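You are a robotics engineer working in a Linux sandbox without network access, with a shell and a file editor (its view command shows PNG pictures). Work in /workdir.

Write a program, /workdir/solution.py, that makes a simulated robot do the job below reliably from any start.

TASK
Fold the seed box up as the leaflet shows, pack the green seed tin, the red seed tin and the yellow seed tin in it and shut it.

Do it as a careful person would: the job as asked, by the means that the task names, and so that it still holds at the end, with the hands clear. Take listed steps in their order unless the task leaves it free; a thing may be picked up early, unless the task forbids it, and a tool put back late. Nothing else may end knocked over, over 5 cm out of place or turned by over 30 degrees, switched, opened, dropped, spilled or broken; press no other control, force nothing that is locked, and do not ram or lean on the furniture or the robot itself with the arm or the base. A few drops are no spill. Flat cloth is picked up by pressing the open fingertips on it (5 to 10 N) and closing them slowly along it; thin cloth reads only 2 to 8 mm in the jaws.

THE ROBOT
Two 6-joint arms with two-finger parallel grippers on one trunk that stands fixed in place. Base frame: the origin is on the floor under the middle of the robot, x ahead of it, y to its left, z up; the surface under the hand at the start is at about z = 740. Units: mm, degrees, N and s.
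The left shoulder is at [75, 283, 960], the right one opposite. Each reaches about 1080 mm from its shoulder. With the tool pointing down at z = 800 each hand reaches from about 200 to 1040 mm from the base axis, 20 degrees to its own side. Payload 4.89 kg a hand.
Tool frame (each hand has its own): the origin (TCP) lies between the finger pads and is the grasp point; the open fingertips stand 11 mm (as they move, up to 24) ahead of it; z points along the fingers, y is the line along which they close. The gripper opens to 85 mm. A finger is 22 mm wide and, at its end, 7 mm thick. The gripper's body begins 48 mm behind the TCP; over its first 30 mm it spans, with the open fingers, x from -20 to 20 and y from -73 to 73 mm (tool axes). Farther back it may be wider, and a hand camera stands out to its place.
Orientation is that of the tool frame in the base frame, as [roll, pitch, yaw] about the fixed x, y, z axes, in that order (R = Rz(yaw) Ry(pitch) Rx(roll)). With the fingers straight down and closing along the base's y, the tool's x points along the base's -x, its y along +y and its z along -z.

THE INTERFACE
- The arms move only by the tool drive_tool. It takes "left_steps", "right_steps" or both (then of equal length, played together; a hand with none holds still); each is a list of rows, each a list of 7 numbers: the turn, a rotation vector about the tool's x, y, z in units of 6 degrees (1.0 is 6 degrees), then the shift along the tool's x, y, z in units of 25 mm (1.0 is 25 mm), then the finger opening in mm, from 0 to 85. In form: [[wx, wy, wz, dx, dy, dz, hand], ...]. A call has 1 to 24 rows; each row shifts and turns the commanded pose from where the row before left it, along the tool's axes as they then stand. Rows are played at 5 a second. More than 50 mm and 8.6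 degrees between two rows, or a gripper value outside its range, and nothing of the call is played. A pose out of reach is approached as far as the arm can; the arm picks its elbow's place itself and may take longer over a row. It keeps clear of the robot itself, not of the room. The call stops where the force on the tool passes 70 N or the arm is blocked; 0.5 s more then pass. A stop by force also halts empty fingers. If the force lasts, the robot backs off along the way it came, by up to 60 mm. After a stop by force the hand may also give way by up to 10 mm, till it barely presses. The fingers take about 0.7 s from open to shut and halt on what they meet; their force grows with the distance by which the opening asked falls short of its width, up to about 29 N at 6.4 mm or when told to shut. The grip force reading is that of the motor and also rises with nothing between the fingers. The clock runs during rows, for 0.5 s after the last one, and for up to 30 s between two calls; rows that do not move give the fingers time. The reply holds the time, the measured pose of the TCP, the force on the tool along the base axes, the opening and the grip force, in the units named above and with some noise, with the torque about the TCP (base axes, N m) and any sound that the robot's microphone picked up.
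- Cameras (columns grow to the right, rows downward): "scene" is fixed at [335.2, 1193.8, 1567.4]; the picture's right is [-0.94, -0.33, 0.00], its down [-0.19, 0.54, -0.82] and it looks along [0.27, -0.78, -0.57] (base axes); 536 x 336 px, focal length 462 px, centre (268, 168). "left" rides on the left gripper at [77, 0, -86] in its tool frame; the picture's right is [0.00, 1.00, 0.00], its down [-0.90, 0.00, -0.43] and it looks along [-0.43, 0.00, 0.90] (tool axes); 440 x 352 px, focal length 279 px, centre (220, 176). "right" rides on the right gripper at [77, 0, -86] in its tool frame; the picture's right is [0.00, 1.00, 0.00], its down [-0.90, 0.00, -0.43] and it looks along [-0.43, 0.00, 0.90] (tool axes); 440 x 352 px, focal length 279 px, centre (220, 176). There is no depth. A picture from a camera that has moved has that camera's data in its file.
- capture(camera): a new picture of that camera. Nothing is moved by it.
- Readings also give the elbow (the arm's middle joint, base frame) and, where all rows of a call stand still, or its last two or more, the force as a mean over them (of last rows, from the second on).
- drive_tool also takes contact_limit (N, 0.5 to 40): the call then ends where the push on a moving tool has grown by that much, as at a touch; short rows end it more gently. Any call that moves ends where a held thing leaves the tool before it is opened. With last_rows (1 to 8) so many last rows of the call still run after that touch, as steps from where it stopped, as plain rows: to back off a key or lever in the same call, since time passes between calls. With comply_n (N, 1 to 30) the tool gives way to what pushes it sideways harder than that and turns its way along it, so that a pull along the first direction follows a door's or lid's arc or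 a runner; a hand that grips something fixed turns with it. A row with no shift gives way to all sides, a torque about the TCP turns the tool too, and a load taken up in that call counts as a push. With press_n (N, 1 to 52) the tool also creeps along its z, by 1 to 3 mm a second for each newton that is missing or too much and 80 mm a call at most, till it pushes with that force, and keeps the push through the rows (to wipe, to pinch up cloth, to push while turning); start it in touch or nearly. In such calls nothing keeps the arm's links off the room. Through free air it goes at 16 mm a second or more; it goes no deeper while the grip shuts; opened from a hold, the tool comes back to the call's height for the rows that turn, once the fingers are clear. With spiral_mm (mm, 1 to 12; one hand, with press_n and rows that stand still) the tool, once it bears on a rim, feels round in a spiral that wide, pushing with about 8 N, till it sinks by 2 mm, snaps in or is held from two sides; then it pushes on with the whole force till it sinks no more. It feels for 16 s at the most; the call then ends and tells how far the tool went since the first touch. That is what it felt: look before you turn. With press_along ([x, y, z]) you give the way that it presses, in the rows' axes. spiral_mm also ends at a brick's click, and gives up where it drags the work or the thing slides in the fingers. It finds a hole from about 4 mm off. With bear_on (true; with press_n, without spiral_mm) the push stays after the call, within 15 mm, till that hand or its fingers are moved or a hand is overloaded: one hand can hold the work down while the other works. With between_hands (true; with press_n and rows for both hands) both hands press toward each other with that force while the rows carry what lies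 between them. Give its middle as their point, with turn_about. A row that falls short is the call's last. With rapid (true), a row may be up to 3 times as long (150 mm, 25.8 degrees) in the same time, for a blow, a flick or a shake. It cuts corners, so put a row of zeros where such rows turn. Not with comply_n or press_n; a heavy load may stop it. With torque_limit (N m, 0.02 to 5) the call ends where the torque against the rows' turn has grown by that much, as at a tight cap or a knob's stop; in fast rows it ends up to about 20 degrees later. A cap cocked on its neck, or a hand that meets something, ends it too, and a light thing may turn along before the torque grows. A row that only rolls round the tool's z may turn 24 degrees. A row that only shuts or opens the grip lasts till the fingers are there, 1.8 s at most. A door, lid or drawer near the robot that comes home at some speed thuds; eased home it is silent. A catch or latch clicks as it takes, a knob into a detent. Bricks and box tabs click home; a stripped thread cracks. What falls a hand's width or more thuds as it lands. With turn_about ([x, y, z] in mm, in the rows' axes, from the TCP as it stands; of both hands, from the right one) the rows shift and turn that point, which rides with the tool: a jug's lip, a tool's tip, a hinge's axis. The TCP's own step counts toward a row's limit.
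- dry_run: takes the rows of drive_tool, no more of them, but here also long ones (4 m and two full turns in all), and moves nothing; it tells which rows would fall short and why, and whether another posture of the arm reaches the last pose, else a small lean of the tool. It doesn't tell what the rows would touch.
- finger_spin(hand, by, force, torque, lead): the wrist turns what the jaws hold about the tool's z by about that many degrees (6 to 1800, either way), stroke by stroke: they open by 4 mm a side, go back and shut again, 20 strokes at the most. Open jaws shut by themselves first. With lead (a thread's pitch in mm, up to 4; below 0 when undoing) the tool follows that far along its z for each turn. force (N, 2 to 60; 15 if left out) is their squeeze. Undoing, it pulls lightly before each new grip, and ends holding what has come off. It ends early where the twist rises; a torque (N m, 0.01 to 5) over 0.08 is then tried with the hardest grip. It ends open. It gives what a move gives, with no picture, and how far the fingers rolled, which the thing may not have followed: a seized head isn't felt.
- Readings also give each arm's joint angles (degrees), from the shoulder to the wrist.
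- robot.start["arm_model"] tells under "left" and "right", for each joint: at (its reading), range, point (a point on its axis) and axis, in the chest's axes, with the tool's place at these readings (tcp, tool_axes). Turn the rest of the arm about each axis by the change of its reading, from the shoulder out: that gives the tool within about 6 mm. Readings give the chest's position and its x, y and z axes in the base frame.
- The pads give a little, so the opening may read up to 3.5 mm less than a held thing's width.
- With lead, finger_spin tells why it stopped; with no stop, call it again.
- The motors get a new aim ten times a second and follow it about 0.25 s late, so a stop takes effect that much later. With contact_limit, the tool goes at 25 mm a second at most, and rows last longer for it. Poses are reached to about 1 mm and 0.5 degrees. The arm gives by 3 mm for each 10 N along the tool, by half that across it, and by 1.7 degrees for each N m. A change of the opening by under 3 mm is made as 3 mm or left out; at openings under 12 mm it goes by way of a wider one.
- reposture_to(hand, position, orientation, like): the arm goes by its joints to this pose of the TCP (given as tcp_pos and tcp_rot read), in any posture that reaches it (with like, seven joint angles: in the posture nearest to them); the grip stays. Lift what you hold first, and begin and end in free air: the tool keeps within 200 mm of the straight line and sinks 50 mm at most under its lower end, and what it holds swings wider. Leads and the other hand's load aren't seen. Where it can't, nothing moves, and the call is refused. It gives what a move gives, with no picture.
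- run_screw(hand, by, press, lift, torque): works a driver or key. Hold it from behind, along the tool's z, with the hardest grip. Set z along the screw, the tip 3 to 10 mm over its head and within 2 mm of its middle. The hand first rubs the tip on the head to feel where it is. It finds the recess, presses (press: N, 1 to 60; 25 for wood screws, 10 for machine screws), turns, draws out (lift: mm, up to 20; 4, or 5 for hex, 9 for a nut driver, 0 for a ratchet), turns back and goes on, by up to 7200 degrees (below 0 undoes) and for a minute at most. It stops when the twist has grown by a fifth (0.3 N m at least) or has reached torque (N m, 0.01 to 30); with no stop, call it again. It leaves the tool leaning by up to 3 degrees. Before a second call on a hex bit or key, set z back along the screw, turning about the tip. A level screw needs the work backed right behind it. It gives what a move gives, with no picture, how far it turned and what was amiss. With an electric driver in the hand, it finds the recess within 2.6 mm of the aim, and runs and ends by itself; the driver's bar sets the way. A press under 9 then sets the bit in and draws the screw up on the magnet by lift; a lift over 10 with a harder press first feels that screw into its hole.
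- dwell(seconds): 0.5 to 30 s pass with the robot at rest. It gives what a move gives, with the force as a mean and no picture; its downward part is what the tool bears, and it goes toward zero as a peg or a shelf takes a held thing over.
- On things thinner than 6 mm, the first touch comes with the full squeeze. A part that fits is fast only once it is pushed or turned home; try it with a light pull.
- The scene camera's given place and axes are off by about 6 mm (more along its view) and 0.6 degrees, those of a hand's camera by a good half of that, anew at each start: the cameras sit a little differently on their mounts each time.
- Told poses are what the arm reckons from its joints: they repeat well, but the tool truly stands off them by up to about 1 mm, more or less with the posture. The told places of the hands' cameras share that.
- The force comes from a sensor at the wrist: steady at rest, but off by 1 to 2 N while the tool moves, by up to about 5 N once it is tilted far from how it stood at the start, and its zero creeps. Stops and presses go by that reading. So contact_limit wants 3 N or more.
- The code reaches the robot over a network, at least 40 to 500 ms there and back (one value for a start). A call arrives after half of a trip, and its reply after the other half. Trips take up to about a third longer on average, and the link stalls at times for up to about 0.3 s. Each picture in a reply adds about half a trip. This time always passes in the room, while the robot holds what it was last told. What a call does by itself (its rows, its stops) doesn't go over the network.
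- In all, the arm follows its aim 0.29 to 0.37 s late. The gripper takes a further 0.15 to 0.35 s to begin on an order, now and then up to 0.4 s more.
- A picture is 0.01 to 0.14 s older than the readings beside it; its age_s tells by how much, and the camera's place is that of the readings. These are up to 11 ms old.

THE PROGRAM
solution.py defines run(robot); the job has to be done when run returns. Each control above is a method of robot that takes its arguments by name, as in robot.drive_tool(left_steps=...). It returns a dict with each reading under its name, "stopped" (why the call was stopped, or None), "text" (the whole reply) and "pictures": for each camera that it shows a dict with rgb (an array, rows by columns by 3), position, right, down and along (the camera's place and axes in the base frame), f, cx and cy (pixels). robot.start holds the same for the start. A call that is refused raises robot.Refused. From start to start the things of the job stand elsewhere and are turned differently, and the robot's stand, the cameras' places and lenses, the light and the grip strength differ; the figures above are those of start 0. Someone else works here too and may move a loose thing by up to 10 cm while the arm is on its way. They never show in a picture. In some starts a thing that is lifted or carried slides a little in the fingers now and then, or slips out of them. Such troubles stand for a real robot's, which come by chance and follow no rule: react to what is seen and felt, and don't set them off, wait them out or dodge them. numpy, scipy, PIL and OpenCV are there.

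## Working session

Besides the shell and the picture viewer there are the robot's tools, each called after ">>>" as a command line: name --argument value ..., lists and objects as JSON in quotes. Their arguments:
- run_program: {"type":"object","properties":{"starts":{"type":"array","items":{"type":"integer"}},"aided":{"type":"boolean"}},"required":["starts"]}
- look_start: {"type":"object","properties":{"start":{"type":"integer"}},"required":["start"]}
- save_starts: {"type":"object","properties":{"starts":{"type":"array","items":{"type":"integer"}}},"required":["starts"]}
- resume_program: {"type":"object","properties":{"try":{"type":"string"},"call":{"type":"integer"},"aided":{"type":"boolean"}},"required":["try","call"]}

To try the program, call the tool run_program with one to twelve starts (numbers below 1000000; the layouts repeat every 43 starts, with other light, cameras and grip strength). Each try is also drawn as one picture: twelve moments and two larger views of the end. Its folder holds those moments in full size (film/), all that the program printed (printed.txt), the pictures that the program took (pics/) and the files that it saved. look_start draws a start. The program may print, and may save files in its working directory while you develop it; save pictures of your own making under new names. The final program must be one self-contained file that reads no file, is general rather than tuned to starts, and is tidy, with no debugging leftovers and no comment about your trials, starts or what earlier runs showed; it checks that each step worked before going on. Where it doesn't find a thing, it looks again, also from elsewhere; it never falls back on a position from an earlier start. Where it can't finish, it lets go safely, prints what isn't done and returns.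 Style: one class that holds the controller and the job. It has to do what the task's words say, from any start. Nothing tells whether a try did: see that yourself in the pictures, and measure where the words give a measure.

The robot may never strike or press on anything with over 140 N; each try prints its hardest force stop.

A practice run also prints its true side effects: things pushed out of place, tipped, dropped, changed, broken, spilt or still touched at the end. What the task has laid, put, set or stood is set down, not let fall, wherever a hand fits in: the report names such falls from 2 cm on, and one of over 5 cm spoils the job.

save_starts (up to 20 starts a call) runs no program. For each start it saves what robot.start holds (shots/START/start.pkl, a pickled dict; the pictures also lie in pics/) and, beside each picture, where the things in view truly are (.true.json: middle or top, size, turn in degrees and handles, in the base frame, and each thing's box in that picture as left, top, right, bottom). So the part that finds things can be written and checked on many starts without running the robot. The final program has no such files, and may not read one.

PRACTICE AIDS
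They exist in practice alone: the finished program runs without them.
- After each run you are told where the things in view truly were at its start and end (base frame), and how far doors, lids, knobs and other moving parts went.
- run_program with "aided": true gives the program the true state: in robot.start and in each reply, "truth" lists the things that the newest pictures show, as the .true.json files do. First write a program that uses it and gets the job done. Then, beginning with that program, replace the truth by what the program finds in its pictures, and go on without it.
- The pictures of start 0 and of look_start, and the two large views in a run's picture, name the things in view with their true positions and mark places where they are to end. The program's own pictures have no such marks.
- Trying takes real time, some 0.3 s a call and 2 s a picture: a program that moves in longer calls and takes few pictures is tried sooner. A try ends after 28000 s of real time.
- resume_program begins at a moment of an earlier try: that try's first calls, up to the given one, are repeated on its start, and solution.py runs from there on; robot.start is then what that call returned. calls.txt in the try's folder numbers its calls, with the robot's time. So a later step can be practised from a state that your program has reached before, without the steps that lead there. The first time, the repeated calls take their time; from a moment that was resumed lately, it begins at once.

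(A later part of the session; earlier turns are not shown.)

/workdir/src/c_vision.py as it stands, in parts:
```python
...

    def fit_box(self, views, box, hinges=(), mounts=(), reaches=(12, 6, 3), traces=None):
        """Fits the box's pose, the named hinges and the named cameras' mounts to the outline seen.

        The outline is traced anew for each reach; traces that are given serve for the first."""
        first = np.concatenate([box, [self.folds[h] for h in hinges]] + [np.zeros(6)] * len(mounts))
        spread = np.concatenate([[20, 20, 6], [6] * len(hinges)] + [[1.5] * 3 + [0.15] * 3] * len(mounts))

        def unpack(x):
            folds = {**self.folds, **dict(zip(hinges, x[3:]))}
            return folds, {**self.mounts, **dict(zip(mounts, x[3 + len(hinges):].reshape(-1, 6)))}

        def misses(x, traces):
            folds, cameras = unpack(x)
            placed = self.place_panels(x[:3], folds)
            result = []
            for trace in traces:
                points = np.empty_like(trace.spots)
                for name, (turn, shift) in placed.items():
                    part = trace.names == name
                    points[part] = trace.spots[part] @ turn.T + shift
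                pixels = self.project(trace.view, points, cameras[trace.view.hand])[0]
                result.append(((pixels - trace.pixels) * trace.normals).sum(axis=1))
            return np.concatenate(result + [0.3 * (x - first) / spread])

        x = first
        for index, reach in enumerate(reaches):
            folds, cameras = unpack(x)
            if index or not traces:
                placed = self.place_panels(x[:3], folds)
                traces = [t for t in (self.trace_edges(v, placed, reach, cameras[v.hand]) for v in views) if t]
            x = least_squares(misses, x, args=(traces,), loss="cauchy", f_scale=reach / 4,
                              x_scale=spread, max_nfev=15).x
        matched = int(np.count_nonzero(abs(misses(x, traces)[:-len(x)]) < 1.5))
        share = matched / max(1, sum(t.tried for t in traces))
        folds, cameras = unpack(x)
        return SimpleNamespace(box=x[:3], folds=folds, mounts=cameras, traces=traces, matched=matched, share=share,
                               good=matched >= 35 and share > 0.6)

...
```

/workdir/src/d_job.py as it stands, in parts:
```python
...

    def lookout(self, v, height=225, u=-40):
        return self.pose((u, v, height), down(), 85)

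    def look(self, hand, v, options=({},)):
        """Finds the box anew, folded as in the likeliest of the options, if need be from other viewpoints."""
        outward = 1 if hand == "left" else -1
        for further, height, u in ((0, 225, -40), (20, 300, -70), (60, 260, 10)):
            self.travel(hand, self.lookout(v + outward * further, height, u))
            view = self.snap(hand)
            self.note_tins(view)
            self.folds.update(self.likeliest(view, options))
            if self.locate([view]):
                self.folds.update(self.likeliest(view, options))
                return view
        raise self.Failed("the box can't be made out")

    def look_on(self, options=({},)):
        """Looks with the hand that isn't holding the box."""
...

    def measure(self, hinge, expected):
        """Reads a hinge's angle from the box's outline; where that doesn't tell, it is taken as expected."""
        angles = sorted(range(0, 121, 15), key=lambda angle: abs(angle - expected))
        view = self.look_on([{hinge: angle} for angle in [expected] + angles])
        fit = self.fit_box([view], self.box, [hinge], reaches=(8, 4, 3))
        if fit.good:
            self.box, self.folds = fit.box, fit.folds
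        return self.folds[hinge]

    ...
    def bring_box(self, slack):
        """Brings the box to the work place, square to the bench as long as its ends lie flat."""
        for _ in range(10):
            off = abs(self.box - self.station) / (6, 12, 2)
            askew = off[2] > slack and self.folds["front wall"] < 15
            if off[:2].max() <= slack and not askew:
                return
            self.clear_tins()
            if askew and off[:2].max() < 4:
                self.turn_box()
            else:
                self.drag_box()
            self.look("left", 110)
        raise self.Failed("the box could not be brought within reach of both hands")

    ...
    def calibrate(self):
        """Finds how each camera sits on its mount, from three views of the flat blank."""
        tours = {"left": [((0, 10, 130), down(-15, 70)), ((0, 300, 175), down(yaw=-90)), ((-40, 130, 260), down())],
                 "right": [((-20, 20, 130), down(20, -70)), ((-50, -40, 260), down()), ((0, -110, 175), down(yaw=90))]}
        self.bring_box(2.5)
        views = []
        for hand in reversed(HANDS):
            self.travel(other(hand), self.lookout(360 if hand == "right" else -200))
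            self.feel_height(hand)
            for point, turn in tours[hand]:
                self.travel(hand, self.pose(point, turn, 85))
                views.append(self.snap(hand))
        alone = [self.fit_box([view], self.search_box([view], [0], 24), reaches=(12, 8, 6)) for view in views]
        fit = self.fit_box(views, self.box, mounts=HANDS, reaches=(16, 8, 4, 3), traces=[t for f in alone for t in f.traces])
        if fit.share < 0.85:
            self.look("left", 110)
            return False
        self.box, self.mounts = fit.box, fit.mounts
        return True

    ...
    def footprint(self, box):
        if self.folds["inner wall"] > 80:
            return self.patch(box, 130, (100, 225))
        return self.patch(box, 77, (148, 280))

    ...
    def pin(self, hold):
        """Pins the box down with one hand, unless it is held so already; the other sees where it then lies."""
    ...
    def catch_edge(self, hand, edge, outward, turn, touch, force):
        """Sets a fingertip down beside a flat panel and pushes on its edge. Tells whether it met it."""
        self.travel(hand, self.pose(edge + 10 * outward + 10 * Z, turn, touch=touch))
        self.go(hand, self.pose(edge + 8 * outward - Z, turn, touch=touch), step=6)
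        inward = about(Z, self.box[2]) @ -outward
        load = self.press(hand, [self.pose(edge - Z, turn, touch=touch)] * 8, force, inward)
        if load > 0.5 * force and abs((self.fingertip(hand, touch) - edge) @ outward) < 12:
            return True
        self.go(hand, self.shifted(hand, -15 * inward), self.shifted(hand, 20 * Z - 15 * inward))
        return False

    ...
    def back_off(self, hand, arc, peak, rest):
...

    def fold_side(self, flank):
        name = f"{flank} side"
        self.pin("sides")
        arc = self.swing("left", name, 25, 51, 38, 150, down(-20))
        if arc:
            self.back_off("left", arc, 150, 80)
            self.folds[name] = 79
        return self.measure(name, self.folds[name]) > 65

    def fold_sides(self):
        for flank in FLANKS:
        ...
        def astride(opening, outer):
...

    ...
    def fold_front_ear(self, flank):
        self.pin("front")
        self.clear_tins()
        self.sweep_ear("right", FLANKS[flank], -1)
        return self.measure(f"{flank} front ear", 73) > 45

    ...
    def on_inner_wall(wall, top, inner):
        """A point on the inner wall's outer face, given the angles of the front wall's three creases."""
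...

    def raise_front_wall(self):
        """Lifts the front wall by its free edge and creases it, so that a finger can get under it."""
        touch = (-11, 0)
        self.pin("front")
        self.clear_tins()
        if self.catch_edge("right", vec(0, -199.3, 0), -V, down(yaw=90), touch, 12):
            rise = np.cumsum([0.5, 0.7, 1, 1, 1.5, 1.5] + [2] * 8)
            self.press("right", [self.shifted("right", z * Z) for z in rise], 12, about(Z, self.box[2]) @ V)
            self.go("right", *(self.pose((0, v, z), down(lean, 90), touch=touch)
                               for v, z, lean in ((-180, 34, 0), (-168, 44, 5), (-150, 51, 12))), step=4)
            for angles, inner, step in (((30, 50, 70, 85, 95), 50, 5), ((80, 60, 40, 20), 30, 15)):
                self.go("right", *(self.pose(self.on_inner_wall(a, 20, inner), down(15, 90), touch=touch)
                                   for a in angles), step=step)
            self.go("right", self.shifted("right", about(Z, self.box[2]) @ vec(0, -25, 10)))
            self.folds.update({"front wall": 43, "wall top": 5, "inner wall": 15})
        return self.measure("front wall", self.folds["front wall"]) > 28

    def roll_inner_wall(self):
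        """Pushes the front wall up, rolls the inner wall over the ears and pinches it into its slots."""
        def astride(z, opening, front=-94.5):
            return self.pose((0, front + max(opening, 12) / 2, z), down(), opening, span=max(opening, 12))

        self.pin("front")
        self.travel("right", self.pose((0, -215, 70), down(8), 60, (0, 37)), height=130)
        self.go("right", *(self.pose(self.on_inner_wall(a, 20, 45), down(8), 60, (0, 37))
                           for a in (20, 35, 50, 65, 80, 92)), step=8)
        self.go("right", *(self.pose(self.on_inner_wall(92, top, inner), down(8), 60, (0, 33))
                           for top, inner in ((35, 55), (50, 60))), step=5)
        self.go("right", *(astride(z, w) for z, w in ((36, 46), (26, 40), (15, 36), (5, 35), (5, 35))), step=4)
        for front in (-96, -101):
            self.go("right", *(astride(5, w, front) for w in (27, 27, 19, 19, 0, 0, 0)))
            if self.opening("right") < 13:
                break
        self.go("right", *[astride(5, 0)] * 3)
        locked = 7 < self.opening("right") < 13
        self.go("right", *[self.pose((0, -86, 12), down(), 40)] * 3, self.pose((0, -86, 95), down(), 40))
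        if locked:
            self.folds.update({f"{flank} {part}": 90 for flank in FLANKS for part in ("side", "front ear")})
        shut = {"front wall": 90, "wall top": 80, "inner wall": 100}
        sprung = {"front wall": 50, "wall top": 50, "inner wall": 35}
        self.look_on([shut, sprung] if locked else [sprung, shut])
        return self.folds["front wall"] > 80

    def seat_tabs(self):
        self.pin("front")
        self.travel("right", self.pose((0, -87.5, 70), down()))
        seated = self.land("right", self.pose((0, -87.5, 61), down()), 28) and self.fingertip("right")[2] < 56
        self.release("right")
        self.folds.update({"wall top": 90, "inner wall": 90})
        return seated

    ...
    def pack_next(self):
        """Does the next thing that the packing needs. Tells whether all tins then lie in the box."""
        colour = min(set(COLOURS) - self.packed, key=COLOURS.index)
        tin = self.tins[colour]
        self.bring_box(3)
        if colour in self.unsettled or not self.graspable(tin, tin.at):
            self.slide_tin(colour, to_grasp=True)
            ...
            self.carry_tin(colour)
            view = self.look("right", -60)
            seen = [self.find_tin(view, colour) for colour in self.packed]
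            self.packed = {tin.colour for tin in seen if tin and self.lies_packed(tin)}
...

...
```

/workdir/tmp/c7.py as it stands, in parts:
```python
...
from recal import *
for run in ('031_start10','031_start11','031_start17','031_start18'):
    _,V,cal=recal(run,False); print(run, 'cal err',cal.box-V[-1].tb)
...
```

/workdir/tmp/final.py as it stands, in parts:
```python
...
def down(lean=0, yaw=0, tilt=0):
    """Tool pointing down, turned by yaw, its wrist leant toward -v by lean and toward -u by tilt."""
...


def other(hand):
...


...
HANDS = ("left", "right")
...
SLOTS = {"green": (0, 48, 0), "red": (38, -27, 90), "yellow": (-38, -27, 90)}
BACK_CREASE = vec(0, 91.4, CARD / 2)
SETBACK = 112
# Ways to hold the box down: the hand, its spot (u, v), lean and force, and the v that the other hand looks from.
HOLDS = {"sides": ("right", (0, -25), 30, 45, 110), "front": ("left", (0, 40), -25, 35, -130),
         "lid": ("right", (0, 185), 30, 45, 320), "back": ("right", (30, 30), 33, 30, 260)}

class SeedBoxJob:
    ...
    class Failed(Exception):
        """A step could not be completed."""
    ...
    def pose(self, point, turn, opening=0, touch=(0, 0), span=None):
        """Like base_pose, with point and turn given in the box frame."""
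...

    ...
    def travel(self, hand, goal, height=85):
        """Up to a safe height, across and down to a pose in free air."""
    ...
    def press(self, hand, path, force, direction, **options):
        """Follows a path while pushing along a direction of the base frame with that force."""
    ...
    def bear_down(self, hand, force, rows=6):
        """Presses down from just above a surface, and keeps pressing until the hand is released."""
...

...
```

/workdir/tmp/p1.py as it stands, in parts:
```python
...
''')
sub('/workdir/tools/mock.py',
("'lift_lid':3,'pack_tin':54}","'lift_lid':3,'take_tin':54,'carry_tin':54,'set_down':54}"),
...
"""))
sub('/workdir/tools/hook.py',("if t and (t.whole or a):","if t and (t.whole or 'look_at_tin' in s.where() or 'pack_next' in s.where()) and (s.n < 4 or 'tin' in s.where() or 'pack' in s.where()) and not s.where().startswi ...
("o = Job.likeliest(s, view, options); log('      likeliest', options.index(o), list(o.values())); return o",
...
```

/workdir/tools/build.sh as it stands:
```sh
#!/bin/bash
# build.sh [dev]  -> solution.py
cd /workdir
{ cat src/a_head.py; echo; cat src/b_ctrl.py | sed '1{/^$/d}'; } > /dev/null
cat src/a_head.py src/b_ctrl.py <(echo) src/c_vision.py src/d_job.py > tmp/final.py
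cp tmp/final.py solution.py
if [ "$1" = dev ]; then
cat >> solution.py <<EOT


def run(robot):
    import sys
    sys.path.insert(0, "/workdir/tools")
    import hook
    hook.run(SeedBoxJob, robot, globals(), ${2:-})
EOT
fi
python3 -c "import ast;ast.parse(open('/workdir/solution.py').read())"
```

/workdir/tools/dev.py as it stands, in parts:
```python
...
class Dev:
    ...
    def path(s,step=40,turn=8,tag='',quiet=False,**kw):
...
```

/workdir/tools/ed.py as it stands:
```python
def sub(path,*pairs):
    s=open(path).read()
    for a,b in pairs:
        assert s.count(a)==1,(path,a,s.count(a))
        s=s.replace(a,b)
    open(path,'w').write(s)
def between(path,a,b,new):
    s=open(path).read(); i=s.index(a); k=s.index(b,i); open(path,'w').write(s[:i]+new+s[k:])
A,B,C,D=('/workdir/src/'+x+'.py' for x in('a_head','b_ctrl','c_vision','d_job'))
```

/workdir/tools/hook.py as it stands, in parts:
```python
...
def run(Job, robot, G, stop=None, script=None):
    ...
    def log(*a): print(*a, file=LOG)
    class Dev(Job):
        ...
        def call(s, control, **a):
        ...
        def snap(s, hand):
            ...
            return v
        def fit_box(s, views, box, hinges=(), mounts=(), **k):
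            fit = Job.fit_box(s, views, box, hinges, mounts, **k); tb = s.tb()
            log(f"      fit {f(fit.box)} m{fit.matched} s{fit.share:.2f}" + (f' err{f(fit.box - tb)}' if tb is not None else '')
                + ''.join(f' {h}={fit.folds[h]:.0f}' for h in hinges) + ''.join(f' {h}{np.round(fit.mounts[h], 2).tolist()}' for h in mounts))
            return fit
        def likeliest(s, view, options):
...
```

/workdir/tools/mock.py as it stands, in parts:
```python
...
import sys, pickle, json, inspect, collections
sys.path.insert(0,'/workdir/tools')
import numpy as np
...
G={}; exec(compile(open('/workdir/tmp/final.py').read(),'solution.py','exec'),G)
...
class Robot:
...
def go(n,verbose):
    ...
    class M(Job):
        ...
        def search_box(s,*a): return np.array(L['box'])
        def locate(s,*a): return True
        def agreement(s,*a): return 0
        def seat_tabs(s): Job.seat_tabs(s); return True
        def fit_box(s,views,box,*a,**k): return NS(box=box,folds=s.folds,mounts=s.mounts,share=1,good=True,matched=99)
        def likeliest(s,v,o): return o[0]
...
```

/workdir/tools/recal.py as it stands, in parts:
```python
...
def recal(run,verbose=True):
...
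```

```bash
cd /workdir
cat > tmp/p3.py <<'EOF'
import sys; sys.path.insert(0,'/workdir/tools')
from ed import *
sub(A,('BACK_CREASE =','''LOCKED = {"front wall": 90, "wall top": 82, "inner wall": 98, "near side": 89.5, "far side": 89.5,
          "near front ear": 90, "far front ear": 90}
BACK_CREASE ='''),
('(0, -25), 30, 45, 110)','(0, -25), 30, 42, 110)'),('(0, 185), 30, 45, 320)','(0, 185), 30, 42, 320)'))
sub(C,
('''        first = np.concatenate([box, [self.folds[h] for h in hinges]] + [np.zeros(6)] * len(mounts))
        spread = np.concatenate([[20, 20, 6], [6] * len(hinges)] + [[1.5] * 3 + [0.15] * 3] * len(mounts))
''','''        hinges = hinges or {}
        first = np.concatenate([box, [self.folds[h] for h in hinges]] + [np.zeros(6)] * len(mounts))
        spread = np.concatenate([[20, 20, 6] if mounts else [1.5, 1.5, 0.6], list(hinges.values())]
                                + [[5] * 3 + [0.5] * 3] * len(mounts))
'''),
('def fit_box(self, views, box, hinges=(), mounts','def fit_box(self, views, box, hinges=None, mounts'),
('''        """Fits the box's pose, the named hinges and the named cameras' mounts to the outline seen.
''','''        """Fits the box's pose, hinges (name: how far it may be off) and cameras' mounts to the outline seen.
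'''),
('[0.3 * (x - first) / spread]','[(x - first) / spread]'),
('max_nfev=15','max_nfev=20'))
between(D,'    def locate(','    def lookout(','''    @property
    def locked(self):
        """Whether the inner wall holds the front wall and the sides upright."""
        return all(self.folds[name] == angle for name, angle in LOCKED.items())

    def locate(self, views, turns=range(-32, 33, 4), reach=130, unsure=()):
        """Updates the box's pose and its loose folds from pictures; tells whether they showed it well enough."""
        hinges = {name: 12 if name in unsure else 4 for name, angle in self.folds.items()
                  if (angle > 8 or name in unsure) and not (self.locked and name in LOCKED)}
        fits = [self.fit_box(views, start, hinges) for start in (self.box, self.search_box(views, turns, reach))]
        scores = [sum(self.agreement(view, fit.box, fit.folds) for view in views) for fit in fits]
        moved = np.linalg.norm((fits[1].box - self.box) * (1, 1, 2)) > 10
        fit = fits[1] if scores[1] > scores[0] + 300 and (moved or not fits[0].good) else fits[0]
        if fit.good:
            self.box, self.folds = fit.box, fit.folds
        return fit.good

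''')
between(D,'            self.folds.update(self.likeliest(view, options))\n            if self.locate','        raise self.Failed("the box can','''            option = self.likeliest(view, options)
            self.folds.update(option)
            if self.locate([view], unsure=option):
                return view
''')
between(D,'        view = self.look_on([{hinge','        return self.folds[hinge]','''        self.look_on([{hinge: angle} for angle in [expected] + angles])
''')
s=open(D).read()
s=s.replace('self.folds["inner wall"] > 80','self.locked')
open(D,'w').write(s)
sub(D,
('''        views = []
        for hand in reversed(HANDS):
            self.travel(other(hand), self.lookout(360 if hand == "right" else -200))
''','''        views = []
        for hand in reversed(HANDS):
            self.travel(other(hand), self.lookout(340 if hand == "right" else -170))
            views.append(self.snap(other(hand)))
'''),
('from three views of the flat blank','from four views of the flat blank'),
('''"right": [((-20, 20, 130), down(20, -70)), ((-50, -40, 260), down()), ((0, -110, 175), down(yaw=90))]}''',
 '''"right": [((-20, 20, 130), down(20, -70)), ((-50, 30, 230), down()), ((0, -110, 175), down(yaw=90))]}'''),
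('((-40, 130, 260), down())]','((-40, 100, 240), down())]'),
('''        load = self.press(hand, [self.pose(edge - Z, turn, touch=touch)] * 8, force, inward)
''','''        for push in (6, force):
            load = self.press(hand, [self.aims[hand]] * 6, push, inward)
'''),
('''        if arc:
            self.back_off("left", arc, 150, 80)
            self.folds[name] = 79
        return self.measure(name, self.folds[name]) > 65
''','''        if arc:
            self.bear_down("left", 20, rows=24)
            self.call("dwell", seconds=3)
            self.back_off("left", arc, 150, 88)
            self.folds[name] = 88
        return self.measure(name, self.folds[name]) > 78
'''),
('''    def fold_side(self, flank):
''','''    def fold_side(self, flank):
        """Folds a side far over and holds it there; unless it then stands about square, its ear jams the inner wall."""
'''),
('''            self.folds.update({"front wall": 43, "wall top": 5, "inner wall": 15})
        return self.measure("front wall", self.folds["front wall"]) > 28
''','''        self.look_on([{"front wall": wall, "wall top": bend, "inner wall": bend}
                      for wall, bend in ((45, 16), (25, 12), (0, 12), (0, 0))])
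        return self.folds["front wall"] > 28
'''),
('((-180, 34, 0), (-168, 44, 5), (-150, 51, 12))','((-186, 27, 4), (-180, 34, 8), (-168, 44, 12), (-150, 51, 15))'))
between(D,'        def astride(z, opening, front','        for front in (-96','''        def astride(z, opening, front=-94.5):
            return self.pose((0, front + max(opening, 12) / 2, z), down(), opening, span=max(opening, 12))

        def pushing(point, lean, opening):
            return self.pose(point, down(lean), opening, (0, opening / 2))

        self.pin("front")
        self.travel("right", pushing((0, -200, 70), 20, 44), height=130)
        self.go("right", *(pushing(self.on_inner_wall(a, 20, 40) - 5 * V, 20, 44) for a in (20, 35, 50, 65, 80, 90)), step=8)
        self.go("right", *(pushing((0, v, z), lean, w) for v, z, lean, w in (
            (-58, 66, 20, 40), (-58, 54, 20, 39), (-58, 42, 14, 38), (-58, 30, 7, 37))), step=4)
        self.go("right", *(astride(z, w) for z, w in ((18, 36), (5, 34), (5, 34))), step=4)
''')
between(D,'        if locked:\n','    def seat_tabs','''        sprung = {"front wall": 50, "wall top": 30, "inner wall": 30}
        self.look_on([LOCKED, sprung] if locked else [sprung, LOCKED])
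        return self.locked

''')
sub(D,('        self.folds.update({"wall top": 90, "inner wall": 90})\n',''),
('self.look("right", -60)\n            seen','self.look("right", -50)\n            seen'),
('self.look("right", -60)\n        self.repeat','self.look("right", -50)\n        self.repeat'))
sub('/workdir/tools/hook.py',
("def fit_box(s, views, box, hinges=(), mounts=(), **k):","def fit_box(s, views, box, hinges=None, mounts=(), **k):"),
("""''.join(f' {h}={fit.folds[h]:.0f}' for h in hinges)""","""''.join(f' {AB(h)}={fit.folds[h]:.0f}' for h in hinges or ())"""),
("""            log(f"      fit""","""            if 'reaches' in k and not mounts: return fit
            same = np.abs(fit.box - getattr(s, 'last_fit', 0)).max() < 1 and s.n == getattr(s, 'last_n', 0); s.last_fit, s.last_n = fit.box, s.n
            if not same: log(f"      fit"""))
sub('/workdir/tools/mock.py',("def locate(s,*a): return True","def locate(s,*a,**k): return True"),("share=1,good=True","traces=[],share=1,good=True"))
EOF
python3 tmp/p3.py; tools/build.sh dev; python3 tools/mock.py 1 5 10 17 | cut -c1-200
cat > tmp/c8.py <<'EOF'
import sys,time; sys.path.insert(0,'/workdir/tools')
from recal import *
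AB = lambda n: ''.join(w[0] for w in n.split()).upper()
for run,ns,guess in (('031_start10',(157,168,177,241,292),None),('031_start11',(135,146,162,173),None),('031_start17',(128,138),None),('031_start18',(163,174),None)):
    _,V,cal=recal(run,False)
    for n in ns:
        j,v=load(run,n); j.mounts=cal.mounts; j.box=v.tb+(1,-1,0.2)
        t=time.time(); opts=[{}]
        if n in(157,146,163,174): opts=[{"front wall": w, "wall top": b, "inner wall": b} for w,b in ((45, 16), (25, 12), (0, 12), (0, 0))]
        if n in(168,177,162,173): opts=[{"front wall": 50, "wall top": 30, "inner wall": 30},G['LOCKED']]
        if n in(241,292): j.folds.update(G['LOCKED'])
        if n in(128,135,138): opts=[{('near' if n==128 else 'far')+' front ear':a} for a in (73,75,60,90,45,30,15,0)]
        o=j.likeliest(v,opts); j.folds.update(o); ok=j.locate([v],unsure=o)
        print(run,n,ok,opts.index(o),j.box-v.tb,' '.join(f"{AB(k)}{a:.0f}/{v.tf.get(k,-1):.0f}" for k,a in j.folds.items() if abs(a)>1),f'{time.time()-t:.1f}s')
EOF
python3 tmp/c8.py
```

```text
   slide red [ 715. -110.] -> [ 847 -201]
   slide yellow [ 956. -222.] -> [ 931 -225]
The box is folded, packed and shut.
5 front 648 station [760.  85.   0.] calls 234 pics 48 t 580 
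    lift_lid<fold_back_wall {'gap': 13, 'ml': 139, 'mr': 97, 'low': 136, 'jl': 114, 'jr': 22}
   slide red [ 945. -106.] -> [ 783 -105]
   slide yellow [ 936. -251.] -> [ 783 -261]
The box is folded, packed and shut.
10 front 500 station [612. 235.   0.] calls 228 pics 47 t 578 
   slide yellow [ 789. -189.] -> [ 739 -191]
The box is folded, packed and shut.
17 front 456 station [568. 260.   0.] calls 227 pics 46 t 571 
031_start10 157 True 0 [-2.58 -2.17  0.17] FW49/45 WT12/25 IW16/7 NS69/72 NFE71/70 NBE96/98 FS72/72 FFE70/70 FBE97/98 0.4s
031_start10 168 True 0 [-3.64 -1.21  0.45] FW50/49 WT30/46 IW26/9 NS78/77 NFE71/77 NBE96/98 FS76/77 FFE74/76 FBE100/98 0.4s
031_start10 177 True 1 [-3.61 -2.69  0.38] FW90/90 WT82/77 IW98/102 NS90/89 NFE90/90 NBE96/98 FS90/89 FFE90/90 FBE96/98 0.2s
031_start10 241 True 0 [-2.97 -3.39  0.33] FW90/90 WT82/81 IW98/98 BW36/-1 F49/50 NS90/89 NW88/-1 NFE90/90 NBE96/97 FS90/89 FW103/-1 FFE90/90 FBE84/98 0.3s
031_start10 292 True 0 [-2.89 -3.01  0.33] FW90/90 WT82/81 IW98/98 BW35/-1 F49/50 NS90/89 NW93/-1 NFE90/90 NBE96/97 FS90/89 FW102/-1 FFE90/90 FBE84/98 0.3s
031_start11 135 True 0 [-0.12 -0.33 -0.4 ] NS75/76 NFE74/68 NBE98/98 FS77/76 FFE65/65 FBE99/97 0.4s
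031_start11 146 True 0 [-0.35 -1.31 -0.66] FW48/45 WT10/8 IW20/27 NS72/72 NFE74/70 NBE98/98 FS72/71 FFE69/69 FBE97/97 0.4s
031_start11 162 True 0 [-1.14  0.56 -0.41] FW45/50 WT28/8 IW36/52 NS77/77 NFE74/77 NBE98/98 FS76/76 FFE69/76 FBE103/97 0.4s
031_start11 173 True 0 [-1.06 -0.22 -0.56] FW47/51 WT32/8 IW36/56 NS77/77 NFE74/77 NBE98/98 FS77/76 FFE65/76 FBE100/97 0.4s
031_start17 128 True 0 [ 0.02  1.41 -0.72] NS74/78 NFE72/63 NBE97/98 FS78/78 FBE101/98 0.3s
031_start17 138 True 0 [ 0.59  1.59 -0.74] NS73/76 NFE73/64 NBE97/98 FS79/77 FFE64/64 FBE102/98 0.3s
031_start18 163 True 2 [-1.   -0.15 -0.14] FW5/-0 IW15/-1 NS71/76 NFE66/67 NBE97/97 FS75/75 FFE65/65 FBE100/98 0.4s
031_start18 174 True 0 [ 0.3  -0.95 -0.57] FW50/47 WT8/14 IW19/16 NS69/71 NFE66/71 NBE97/97 FS72/71 FFE72/71 FBE97/98 0.4s
```

>>> run_program --starts '[11,17,18]' --aided true

```text
start 11: the program ran to its end; ended at 331 s after 168 calls; force stops 4, the hardest at 94 N; side effects: none; picture: runs/032_start11/film.png
truly, at the start (base frame, mm): seed box middle [838.0, 5.0, 741.0], turned 26.0 degrees; seed tin middle [661.0, -118.0, 749.0], turned 83.0 degrees; seed box inside top [837.0, 7.0, 743.0], turned 26.0 degrees; seed tin middle [674.0, -303.0, 749.0], turned -83.0 degrees; seed tin middle [935.0, -264.0, 749.0], turned 144.0 degrees; seed box left lid wing middle [634.0, 164.0, 741.0], turned to 0.0 degrees (shut 90.0, open 0.0); seed box lid middle [736.0, 211.0, 741.0], turned to 0.0 degrees (shut 90.0, open 0.0); seed box lid flap middle [688.0, 307.0, 741.0], turned to 0.0 degrees (shut 90.0, open 0.0); seed box left back ear middle [677.0, 55.0, 741.0], turned to 0.0 degrees (shut 90.0, open 0.0); seed box back wall middle [786.0, 110.0, 741.0], turned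 to -0.0 degrees (shut 90.0, open 0.0); seed box right lid wing middle [835.0, 264.0, 741.0], turned to 0.0 degrees (shut 90.0, open 0.0); seed box right back ear middle [895.0, 164.0, 741.0], turned to 0.0 degrees (shut 90.0, open 0.0); seed box left front ear middle [781.0, -154.0, 741.0], turned to -0.0 degrees (shut 90.0, open 0.0); seed box left side middle [729.0, -49.0, 741.0], turned to 0.0 degrees (shut 90.0, open 0.0)
truly, at the end (base frame, mm): seed box middle [712.0, 145.0, 742.0], turned 1.0 degrees; seed tin middle [785.0, -335.0, 749.0], turned 83.0 degrees; seed box inside top [712.0, 147.0, 743.0], turned 1.0 degrees; seed tin middle [673.0, -306.0, 749.0], turned -82.0 degrees; seed tin middle [935.0, -264.0, 749.0], turned 144.0 degrees; seed box left back ear middle [636.0, 227.0, 772.0], turned to 97.8 degrees (shut 90.0, open 0.0); seed box right back ear middle [779.0, 231.0, 768.0], turned to 97.8 degrees (shut 90.0, open 0.0); seed box back wall middle [709.0, 262.0, 742.0], turned to -0.0 degrees (shut 90.0, open 0.0); seed box left front ear middle [597.0, 29.0, 763.0], turned to -33.3 degrees (shut 90.0, open 0.0); seed box lid middle [706.0, 374.0, 741.0], turned to 0.0 degrees (shut 90.0, open 0.0); seed box left side middle [610.0, 142.0, 767.0], turned to 78.0 degrees (shut 90.0, open 0.0); seed box right side middle [810.0, 148.0, 767.0], turned to 86.9 degrees (shut 90.0, open 0.0); seed box left lid wing middle [594.0, 375.0, 741.0], turned to 0.0 degrees (shut 90.0, open 0.0); seed box right lid wing middle [818.0, 380.0, 742.0], turned to 0.1 degrees (shut 90.0, open 0.0); seed box inner wall middle [716.0, -29.0, 742.0], turned to -0.0 degrees (shut 90.0, open 0.0); seed box wall top middle [716.0, -1.0, 742.0], turned to -0.0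 degrees (shut 90.0, open 0.0)
truly, parts that move: seed box left lid wing turns from 90 (shut) to 0 (open) degrees: 0 at the start, -0.2 to 0 on the way, 0 at the end; seed box lid turns from 90 (shut) to 0 (open) degrees: 0 at the start, -0.2 to 0.2 on the way, 0 at the end; seed box lid flap turns from 90 (shut) to 0 (open) degrees: 0 at the start, 0 to 0 on the way, 0 at the end; seed box left back ear turns from 90 (shut) to 0 (open) degrees: 0 at the start, -76.2 to 172.1 on the way, 97.8 at the end; seed box back wall turns from 90 (shut) to 0 (open) degrees: -0 at the start, -0.2 to 1.3 on the way, -0 at the end; seed box right lid wing turns from 90 (shut) to 0 (open) degrees: 0 at the start, 0 to 0.1 on the way, 0.1 at the end; seed box right back ear turns from 90 (shut) to 0 (open) degrees: 0 at the start, -76.8 to 172 on the way, 97.8 at the end; seed box left front ear turns from 90 (shut) to 0 (open) degrees: -0 at the start, -76.2 to 0.2 on the way, -33.3 at the end
survey ok: call 3, 2s, real 5s
set_out ok: call 69, 118s, real 152s
fold_sides ok: call 102, 191s, real 296s
126 blocked fold_front_ear('near',) stopped in row 2 (right hand): the force on the tool passed 
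138 blocked fold_front_ear('near',) stopped in row 2 (right hand): the force on the tool passed 
149 blocked fold_front_ear('near',) stopped in row 8 (right hand): the force on the tool passed 
160 blocked fold_front_ear('near',) stopped in row 8 (right hand): the force on the tool passed 
Stopped: the near front ear doesn't stay folded. Not done: folding the ears, folding the front wall, folding the lid's wings and flap, raising the back wall, packing the tins, shutting the lid.
BW=-0 IW=-0 LBE=98 LFE=-33 LLW=0 LS=78 L=0 RBE=98 RLW=0 RS=87 WT=-0

start 17: the program ran to its end; ended at 433 s after 198 calls; force stops 1, the hardest at 70 N; side effects: none; picture: runs/032_start17/film.png
truly, at the start (base frame, mm): seed box middle [596.0, 141.0, 741.0], turned -11.0 degrees; seed tin middle [630.0, -158.0, 749.0], turned -112.0 degrees; seed box inside top [596.0, 143.0, 743.0], turned -11.0 degrees; seed tin middle [546.0, -324.0, 749.0], turned 128.0 degrees; seed tin middle [789.0, -189.0, 749.0], turned -3.0 degrees; seed box back wall middle [618.0, 256.0, 741.0], turned to -0.0 degrees (shut 90.0, open 0.0); seed box right back ear middle [738.0, 232.0, 741.0], turned to 0.0 degrees (shut 90.0, open 0.0); seed box right side middle [716.0, 118.0, 741.0], turned to 0.0 degrees (shut 90.0, open 0.0); seed box lid middle [640.0, 366.0, 741.0], turned to 0.0 degrees (shut 90.0, open 0.0); seed box right lid wing middle [750.0, 348.0, 741.0], turned to 0.0 degrees (shut 90.0, open 0.0); seed box left back ear middle [498.0, 279.0, 741.0], turned to 0.0 degrees (shut 90.0, open 0.0); seed box left side middle [476.0, 164.0, 741.0], turned to 0.0 degrees (shut 90.0, open 0.0); seed box left lid wing middle [530.0, 391.0, 741.0], turned to 0.0 degrees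 (shut 90.0, open 0.0); seed box front wall middle [574.0, 26.0, 741.0], turned to -0.0 degrees (shut 90.0, open 0.0); seed box right front ear middle [693.0, 2.0, 741.0], turned to -0.0 degrees (shut 90.0, open 0.0); seed box wall top middle [568.0, -3.0, 741.0], turned to -0.0 degrees (shut 90.0, open 0.0)
truly, at the end (base frame, mm): seed box middle [562.0, 262.0, 741.0], turned -2.0 degrees; seed tin middle [630.0, -158.0, 749.0], turned -112.0 degrees; seed box inside top [562.0, 264.0, 743.0], turned -2.0 degrees; seed tin middle [546.0, -324.0, 749.0], turned 128.0 degrees; seed tin middle [789.0, -189.0, 749.0], turned -3.0 degrees; seed box right back ear middle [634.0, 344.0, 767.0], turned to 97.9 degrees (shut 90.0, open 0.0); seed box left back ear middle [488.0, 350.0, 775.0], turned to 98.1 degrees (shut 90.0, open 0.0); seed box back wall middle [567.0, 380.0, 742.0], turned to 0.2 degrees (shut 90.0, open 0.0); seed box right side middle [659.0, 258.0, 767.0], turned to 89.5 degrees (shut 90.0, open 0.0); seed box left side middle [458.0, 267.0, 766.0], turned to 71.4 degrees (shut 90.0, open 0.0); seed box lid middle [572.0, 492.0, 742.0], turned to -0.3 degrees (shut 90.0, open 0.0); seed box right front ear middle [628.0, 160.0, 767.0], turned to 67.5 degrees (shut 90.0, open 0.0); seed box right lid wing middle [684.0, 490.0, 742.0], turned to 0.1 degrees (shut 90.0, open 0.0); seed box left lid wing middle [460.0, 500.0, 742.0], turned to 0.0 degrees (shut 90.0, open 0.0); seed box front wall middle [557.0, 145.0, 742.0], turned to 1.0 degrees (shut 90.0, open 0.0); seed box left front ear middle [435.0, 157.0, 760.0], turned to -40.7 degrees (shut 90.0, open 0.0)
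truly, parts that move: seed box back wall turns from 90 (shut) to 0 (open) degrees: -0 at the start, -0 to 2.8 on the way, 0.2 at the end; seed box right back ear turns from 90 (shut) to 0 (open) degrees: 0 at the start, -76.4 to 172 on the way, 97.9 at the end; seed box right side turns from 90 (shut) to 0 (open) degrees: 0 at the start, 0 to 160.3 on the way, 89.5 at the end; seed box lid turns from 90 (shut) to 0 (open) degrees: 0 at the start, -0.4 to 0 on the way, -0.3 at the end; seed box right lid wing turns from 90 (shut) to 0 (open) degrees: 0 at the start, 0 to 0.1 on the way, 0.1 at the end; seed box left back ear turns from 90 (shut) to 0 (open) degrees: 0 at the start, -74.8 to 172 on the way, 98.1 at the end; seed box left side turns from 90 (shut) to 0 (open) degrees: 0 at the start, -0.1 to 159.8 on the way, 71.4 at the end; seed box left lid wing turns from 90 (shut) to 0 (open) degrees: 0 at the start, 0 to 0.1 on the way, 0 at the end
survey ok: call 3, 2s, real 5s
set_out ok: call 77, 144s, real 166s
fold_sides ok: call 110, 221s, real 337s
133 blocked fold_front_ear('near',) stopped in row 8 (right hand): the force on the tool passed 
148 retry fold_front_ear('near',)
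152 retry fold_front_ear('near',)
fold_ears ok: call 160, 345s, real 652s
172 retry raise_front_wall()
179 retry raise_front_wall()
186 retry raise_front_wall()
193 retry raise_front_wall()
Stopped: the front wall doesn't rise. Not done: folding the front wall, folding the lid's wings and flap, raising the back wall, packing the tins, shutting the lid.
BW=0 FW=1 LBE=98 LFE=-41 LLW=0 LS=71 L=-0 RBE=98 RFE=68 RLW=0 RS=90

start 18: the program ran to its end; ended at 427 s after 212 calls; force stops 0; side effects: none; picture: runs/032_start18/film.png
truly, at the start (base frame, mm): seed box middle [808.0, 199.0, 741.0], turned -15.0 degrees; seed tin middle [876.0, -235.0, 749.0], turned 15.0 degrees; seed box inside top [809.0, 201.0, 743.0], turned -15.0 degrees; seed tin middle [754.0, -146.0, 749.0], turned -41.0 degrees; seed tin middle [1017.0, -206.0, 749.0], turned -9.0 degrees; seed box left front ear middle [660.0, 117.0, 741.0], turned to -0.0 degrees (shut 90.0, open 0.0); seed box left side middle [690.0, 230.0, 741.0], turned to 0.0 degrees (shut 90.0, open 0.0); seed box left back ear middle [720.0, 343.0, 741.0], turned to 0.0 degrees (shut 90.0, open 0.0); seed box front wall middle [778.0, 86.0, 741.0], turned to -0.0 degrees (shut 90.0, open 0.0); seed box wall top middle [771.0, 58.0, 741.0], turned to -0.0 degrees (shut 90.0, open 0.0); seed box inner wall middle [764.0, 30.0, 741.0], turned to -0.0 degrees (shut 90.0, open 0.0)
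truly, at the end (base frame, mm): seed box middle [763.0, 86.0, 741.0], turned 0.0 degrees; seed tin middle [876.0, -235.0, 749.0], turned 15.0 degrees; seed box inside top [763.0, 88.0, 743.0], turned 0.0 degrees; seed tin middle [707.0, -199.0, 749.0], turned -41.0 degrees; seed tin middle [1017.0, -206.0, 749.0], turned -9.0 degrees; seed box right back ear middle [831.0, 170.0, 767.0], turned to 97.8 degrees (shut 90.0, open 0.0); seed box left back ear middle [695.0, 171.0, 767.0], turned to 97.5 degrees (shut 90.0, open 0.0); seed box back wall middle [763.0, 203.0, 742.0], turned to 0.1 degrees (shut 90.0, open 0.0); seed box right side middle [859.0, 86.0, 767.0], turned to 90.5 degrees (shut 90.0, open 0.0); seed box left side middle [667.0, 86.0, 767.0], turned to 90.4 degrees (shut 90.0, open 0.0); seed box lid middle [764.0, 315.0, 742.0], turned to -0.1 degrees (shut 90.0, open 0.0); seed box inner wall middle [763.0, -20.0, 799.0], turned to 68.3 degrees (shut 90.0, open 0.0); seed box right front ear middle [830.0, -4.0, 767.0], turned to 87.5 degrees (shut 90.0, open 0.0); seed box left front ear middle [696.0, -3.0, 767.0], turned to 87.4 degrees (shut 90.0, open 0.0); seed box front wall middle [763.0, -23.0, 760.0], turned to 47.6 degrees (shut 90.0, open 0.0); seed box wall top middle [763.0, -41.0, 783.0], turned to 31.7 degrees (shut 90.0, open 0.0)
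truly, parts that move: seed box left front ear turns from 90 (shut) to 0 (open) degrees: -0 at the start, -74.6 to 102.2 on the way, 87.4 at the end; seed box left side turns from 90 (shut) to 0 (open) degrees: 0 at the start, -0.1 to 159.8 on the way, 90.4 at the end; seed box left back ear turns from 90 (shut) to 0 (open) degrees: 0 at the start, -74.2 to 172.1 on the way, 97.5 at the end; seed box front wall turns from 90 (shut) to 0 (open) degrees: -0 at the start, -0 to 92.2 on the way, 47.6 at the end; seed box wall top turns from 90 (shut) to 0 (open) degrees: -0 at the start, -0 to 59.7 on the way, 31.7 at the end; seed box inner wall turns from 90 (shut) to 0 (open) degrees: -0 at the start, -0 to 120.5 on the way, 68.3 at the end; seed box right front ear turns from 90 (shut) to 0 (open) degrees: -0 at the start, -76.9 to 102.4 on the way, 87.5 at the end; seed box right side turns from 90 (shut) to 0 (open) degrees: 0 at the start, 0 to 160.5 on the way, 90.5 at the end
survey ok: call 3, 2s, real 4s
set_out ok: call 88, 143s, real 177s
fold_sides ok: call 121, 213s, real 337s
fold_ears ok: call 151, 291s, real 546s
173 retry roll_inner_wall()
185 retry roll_inner_wall()
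196 retry roll_inner_wall()
207 retry roll_inner_wall()
Stopped: the inner wall doesn't lock. Not done: folding the front wall, folding the lid's wings and flap, raising the back wall, packing the tins, shutting the lid.
BW=0 FW=48 IW=68 LBE=98 LFE=87 LS=90 L=-0 RBE=98 RFE=88 RS=90 WT=32
```

```bash
cd /workdir; ls; wc -l src/*.py
```

```text
bak
exp
pics
runs
shots
solution.py
src
start0
tmp
tools
  100 src/a_head.py
  224 src/b_ctrl.py
  269 src/c_vision.py
  701 src/d_job.py
 1294 total
```

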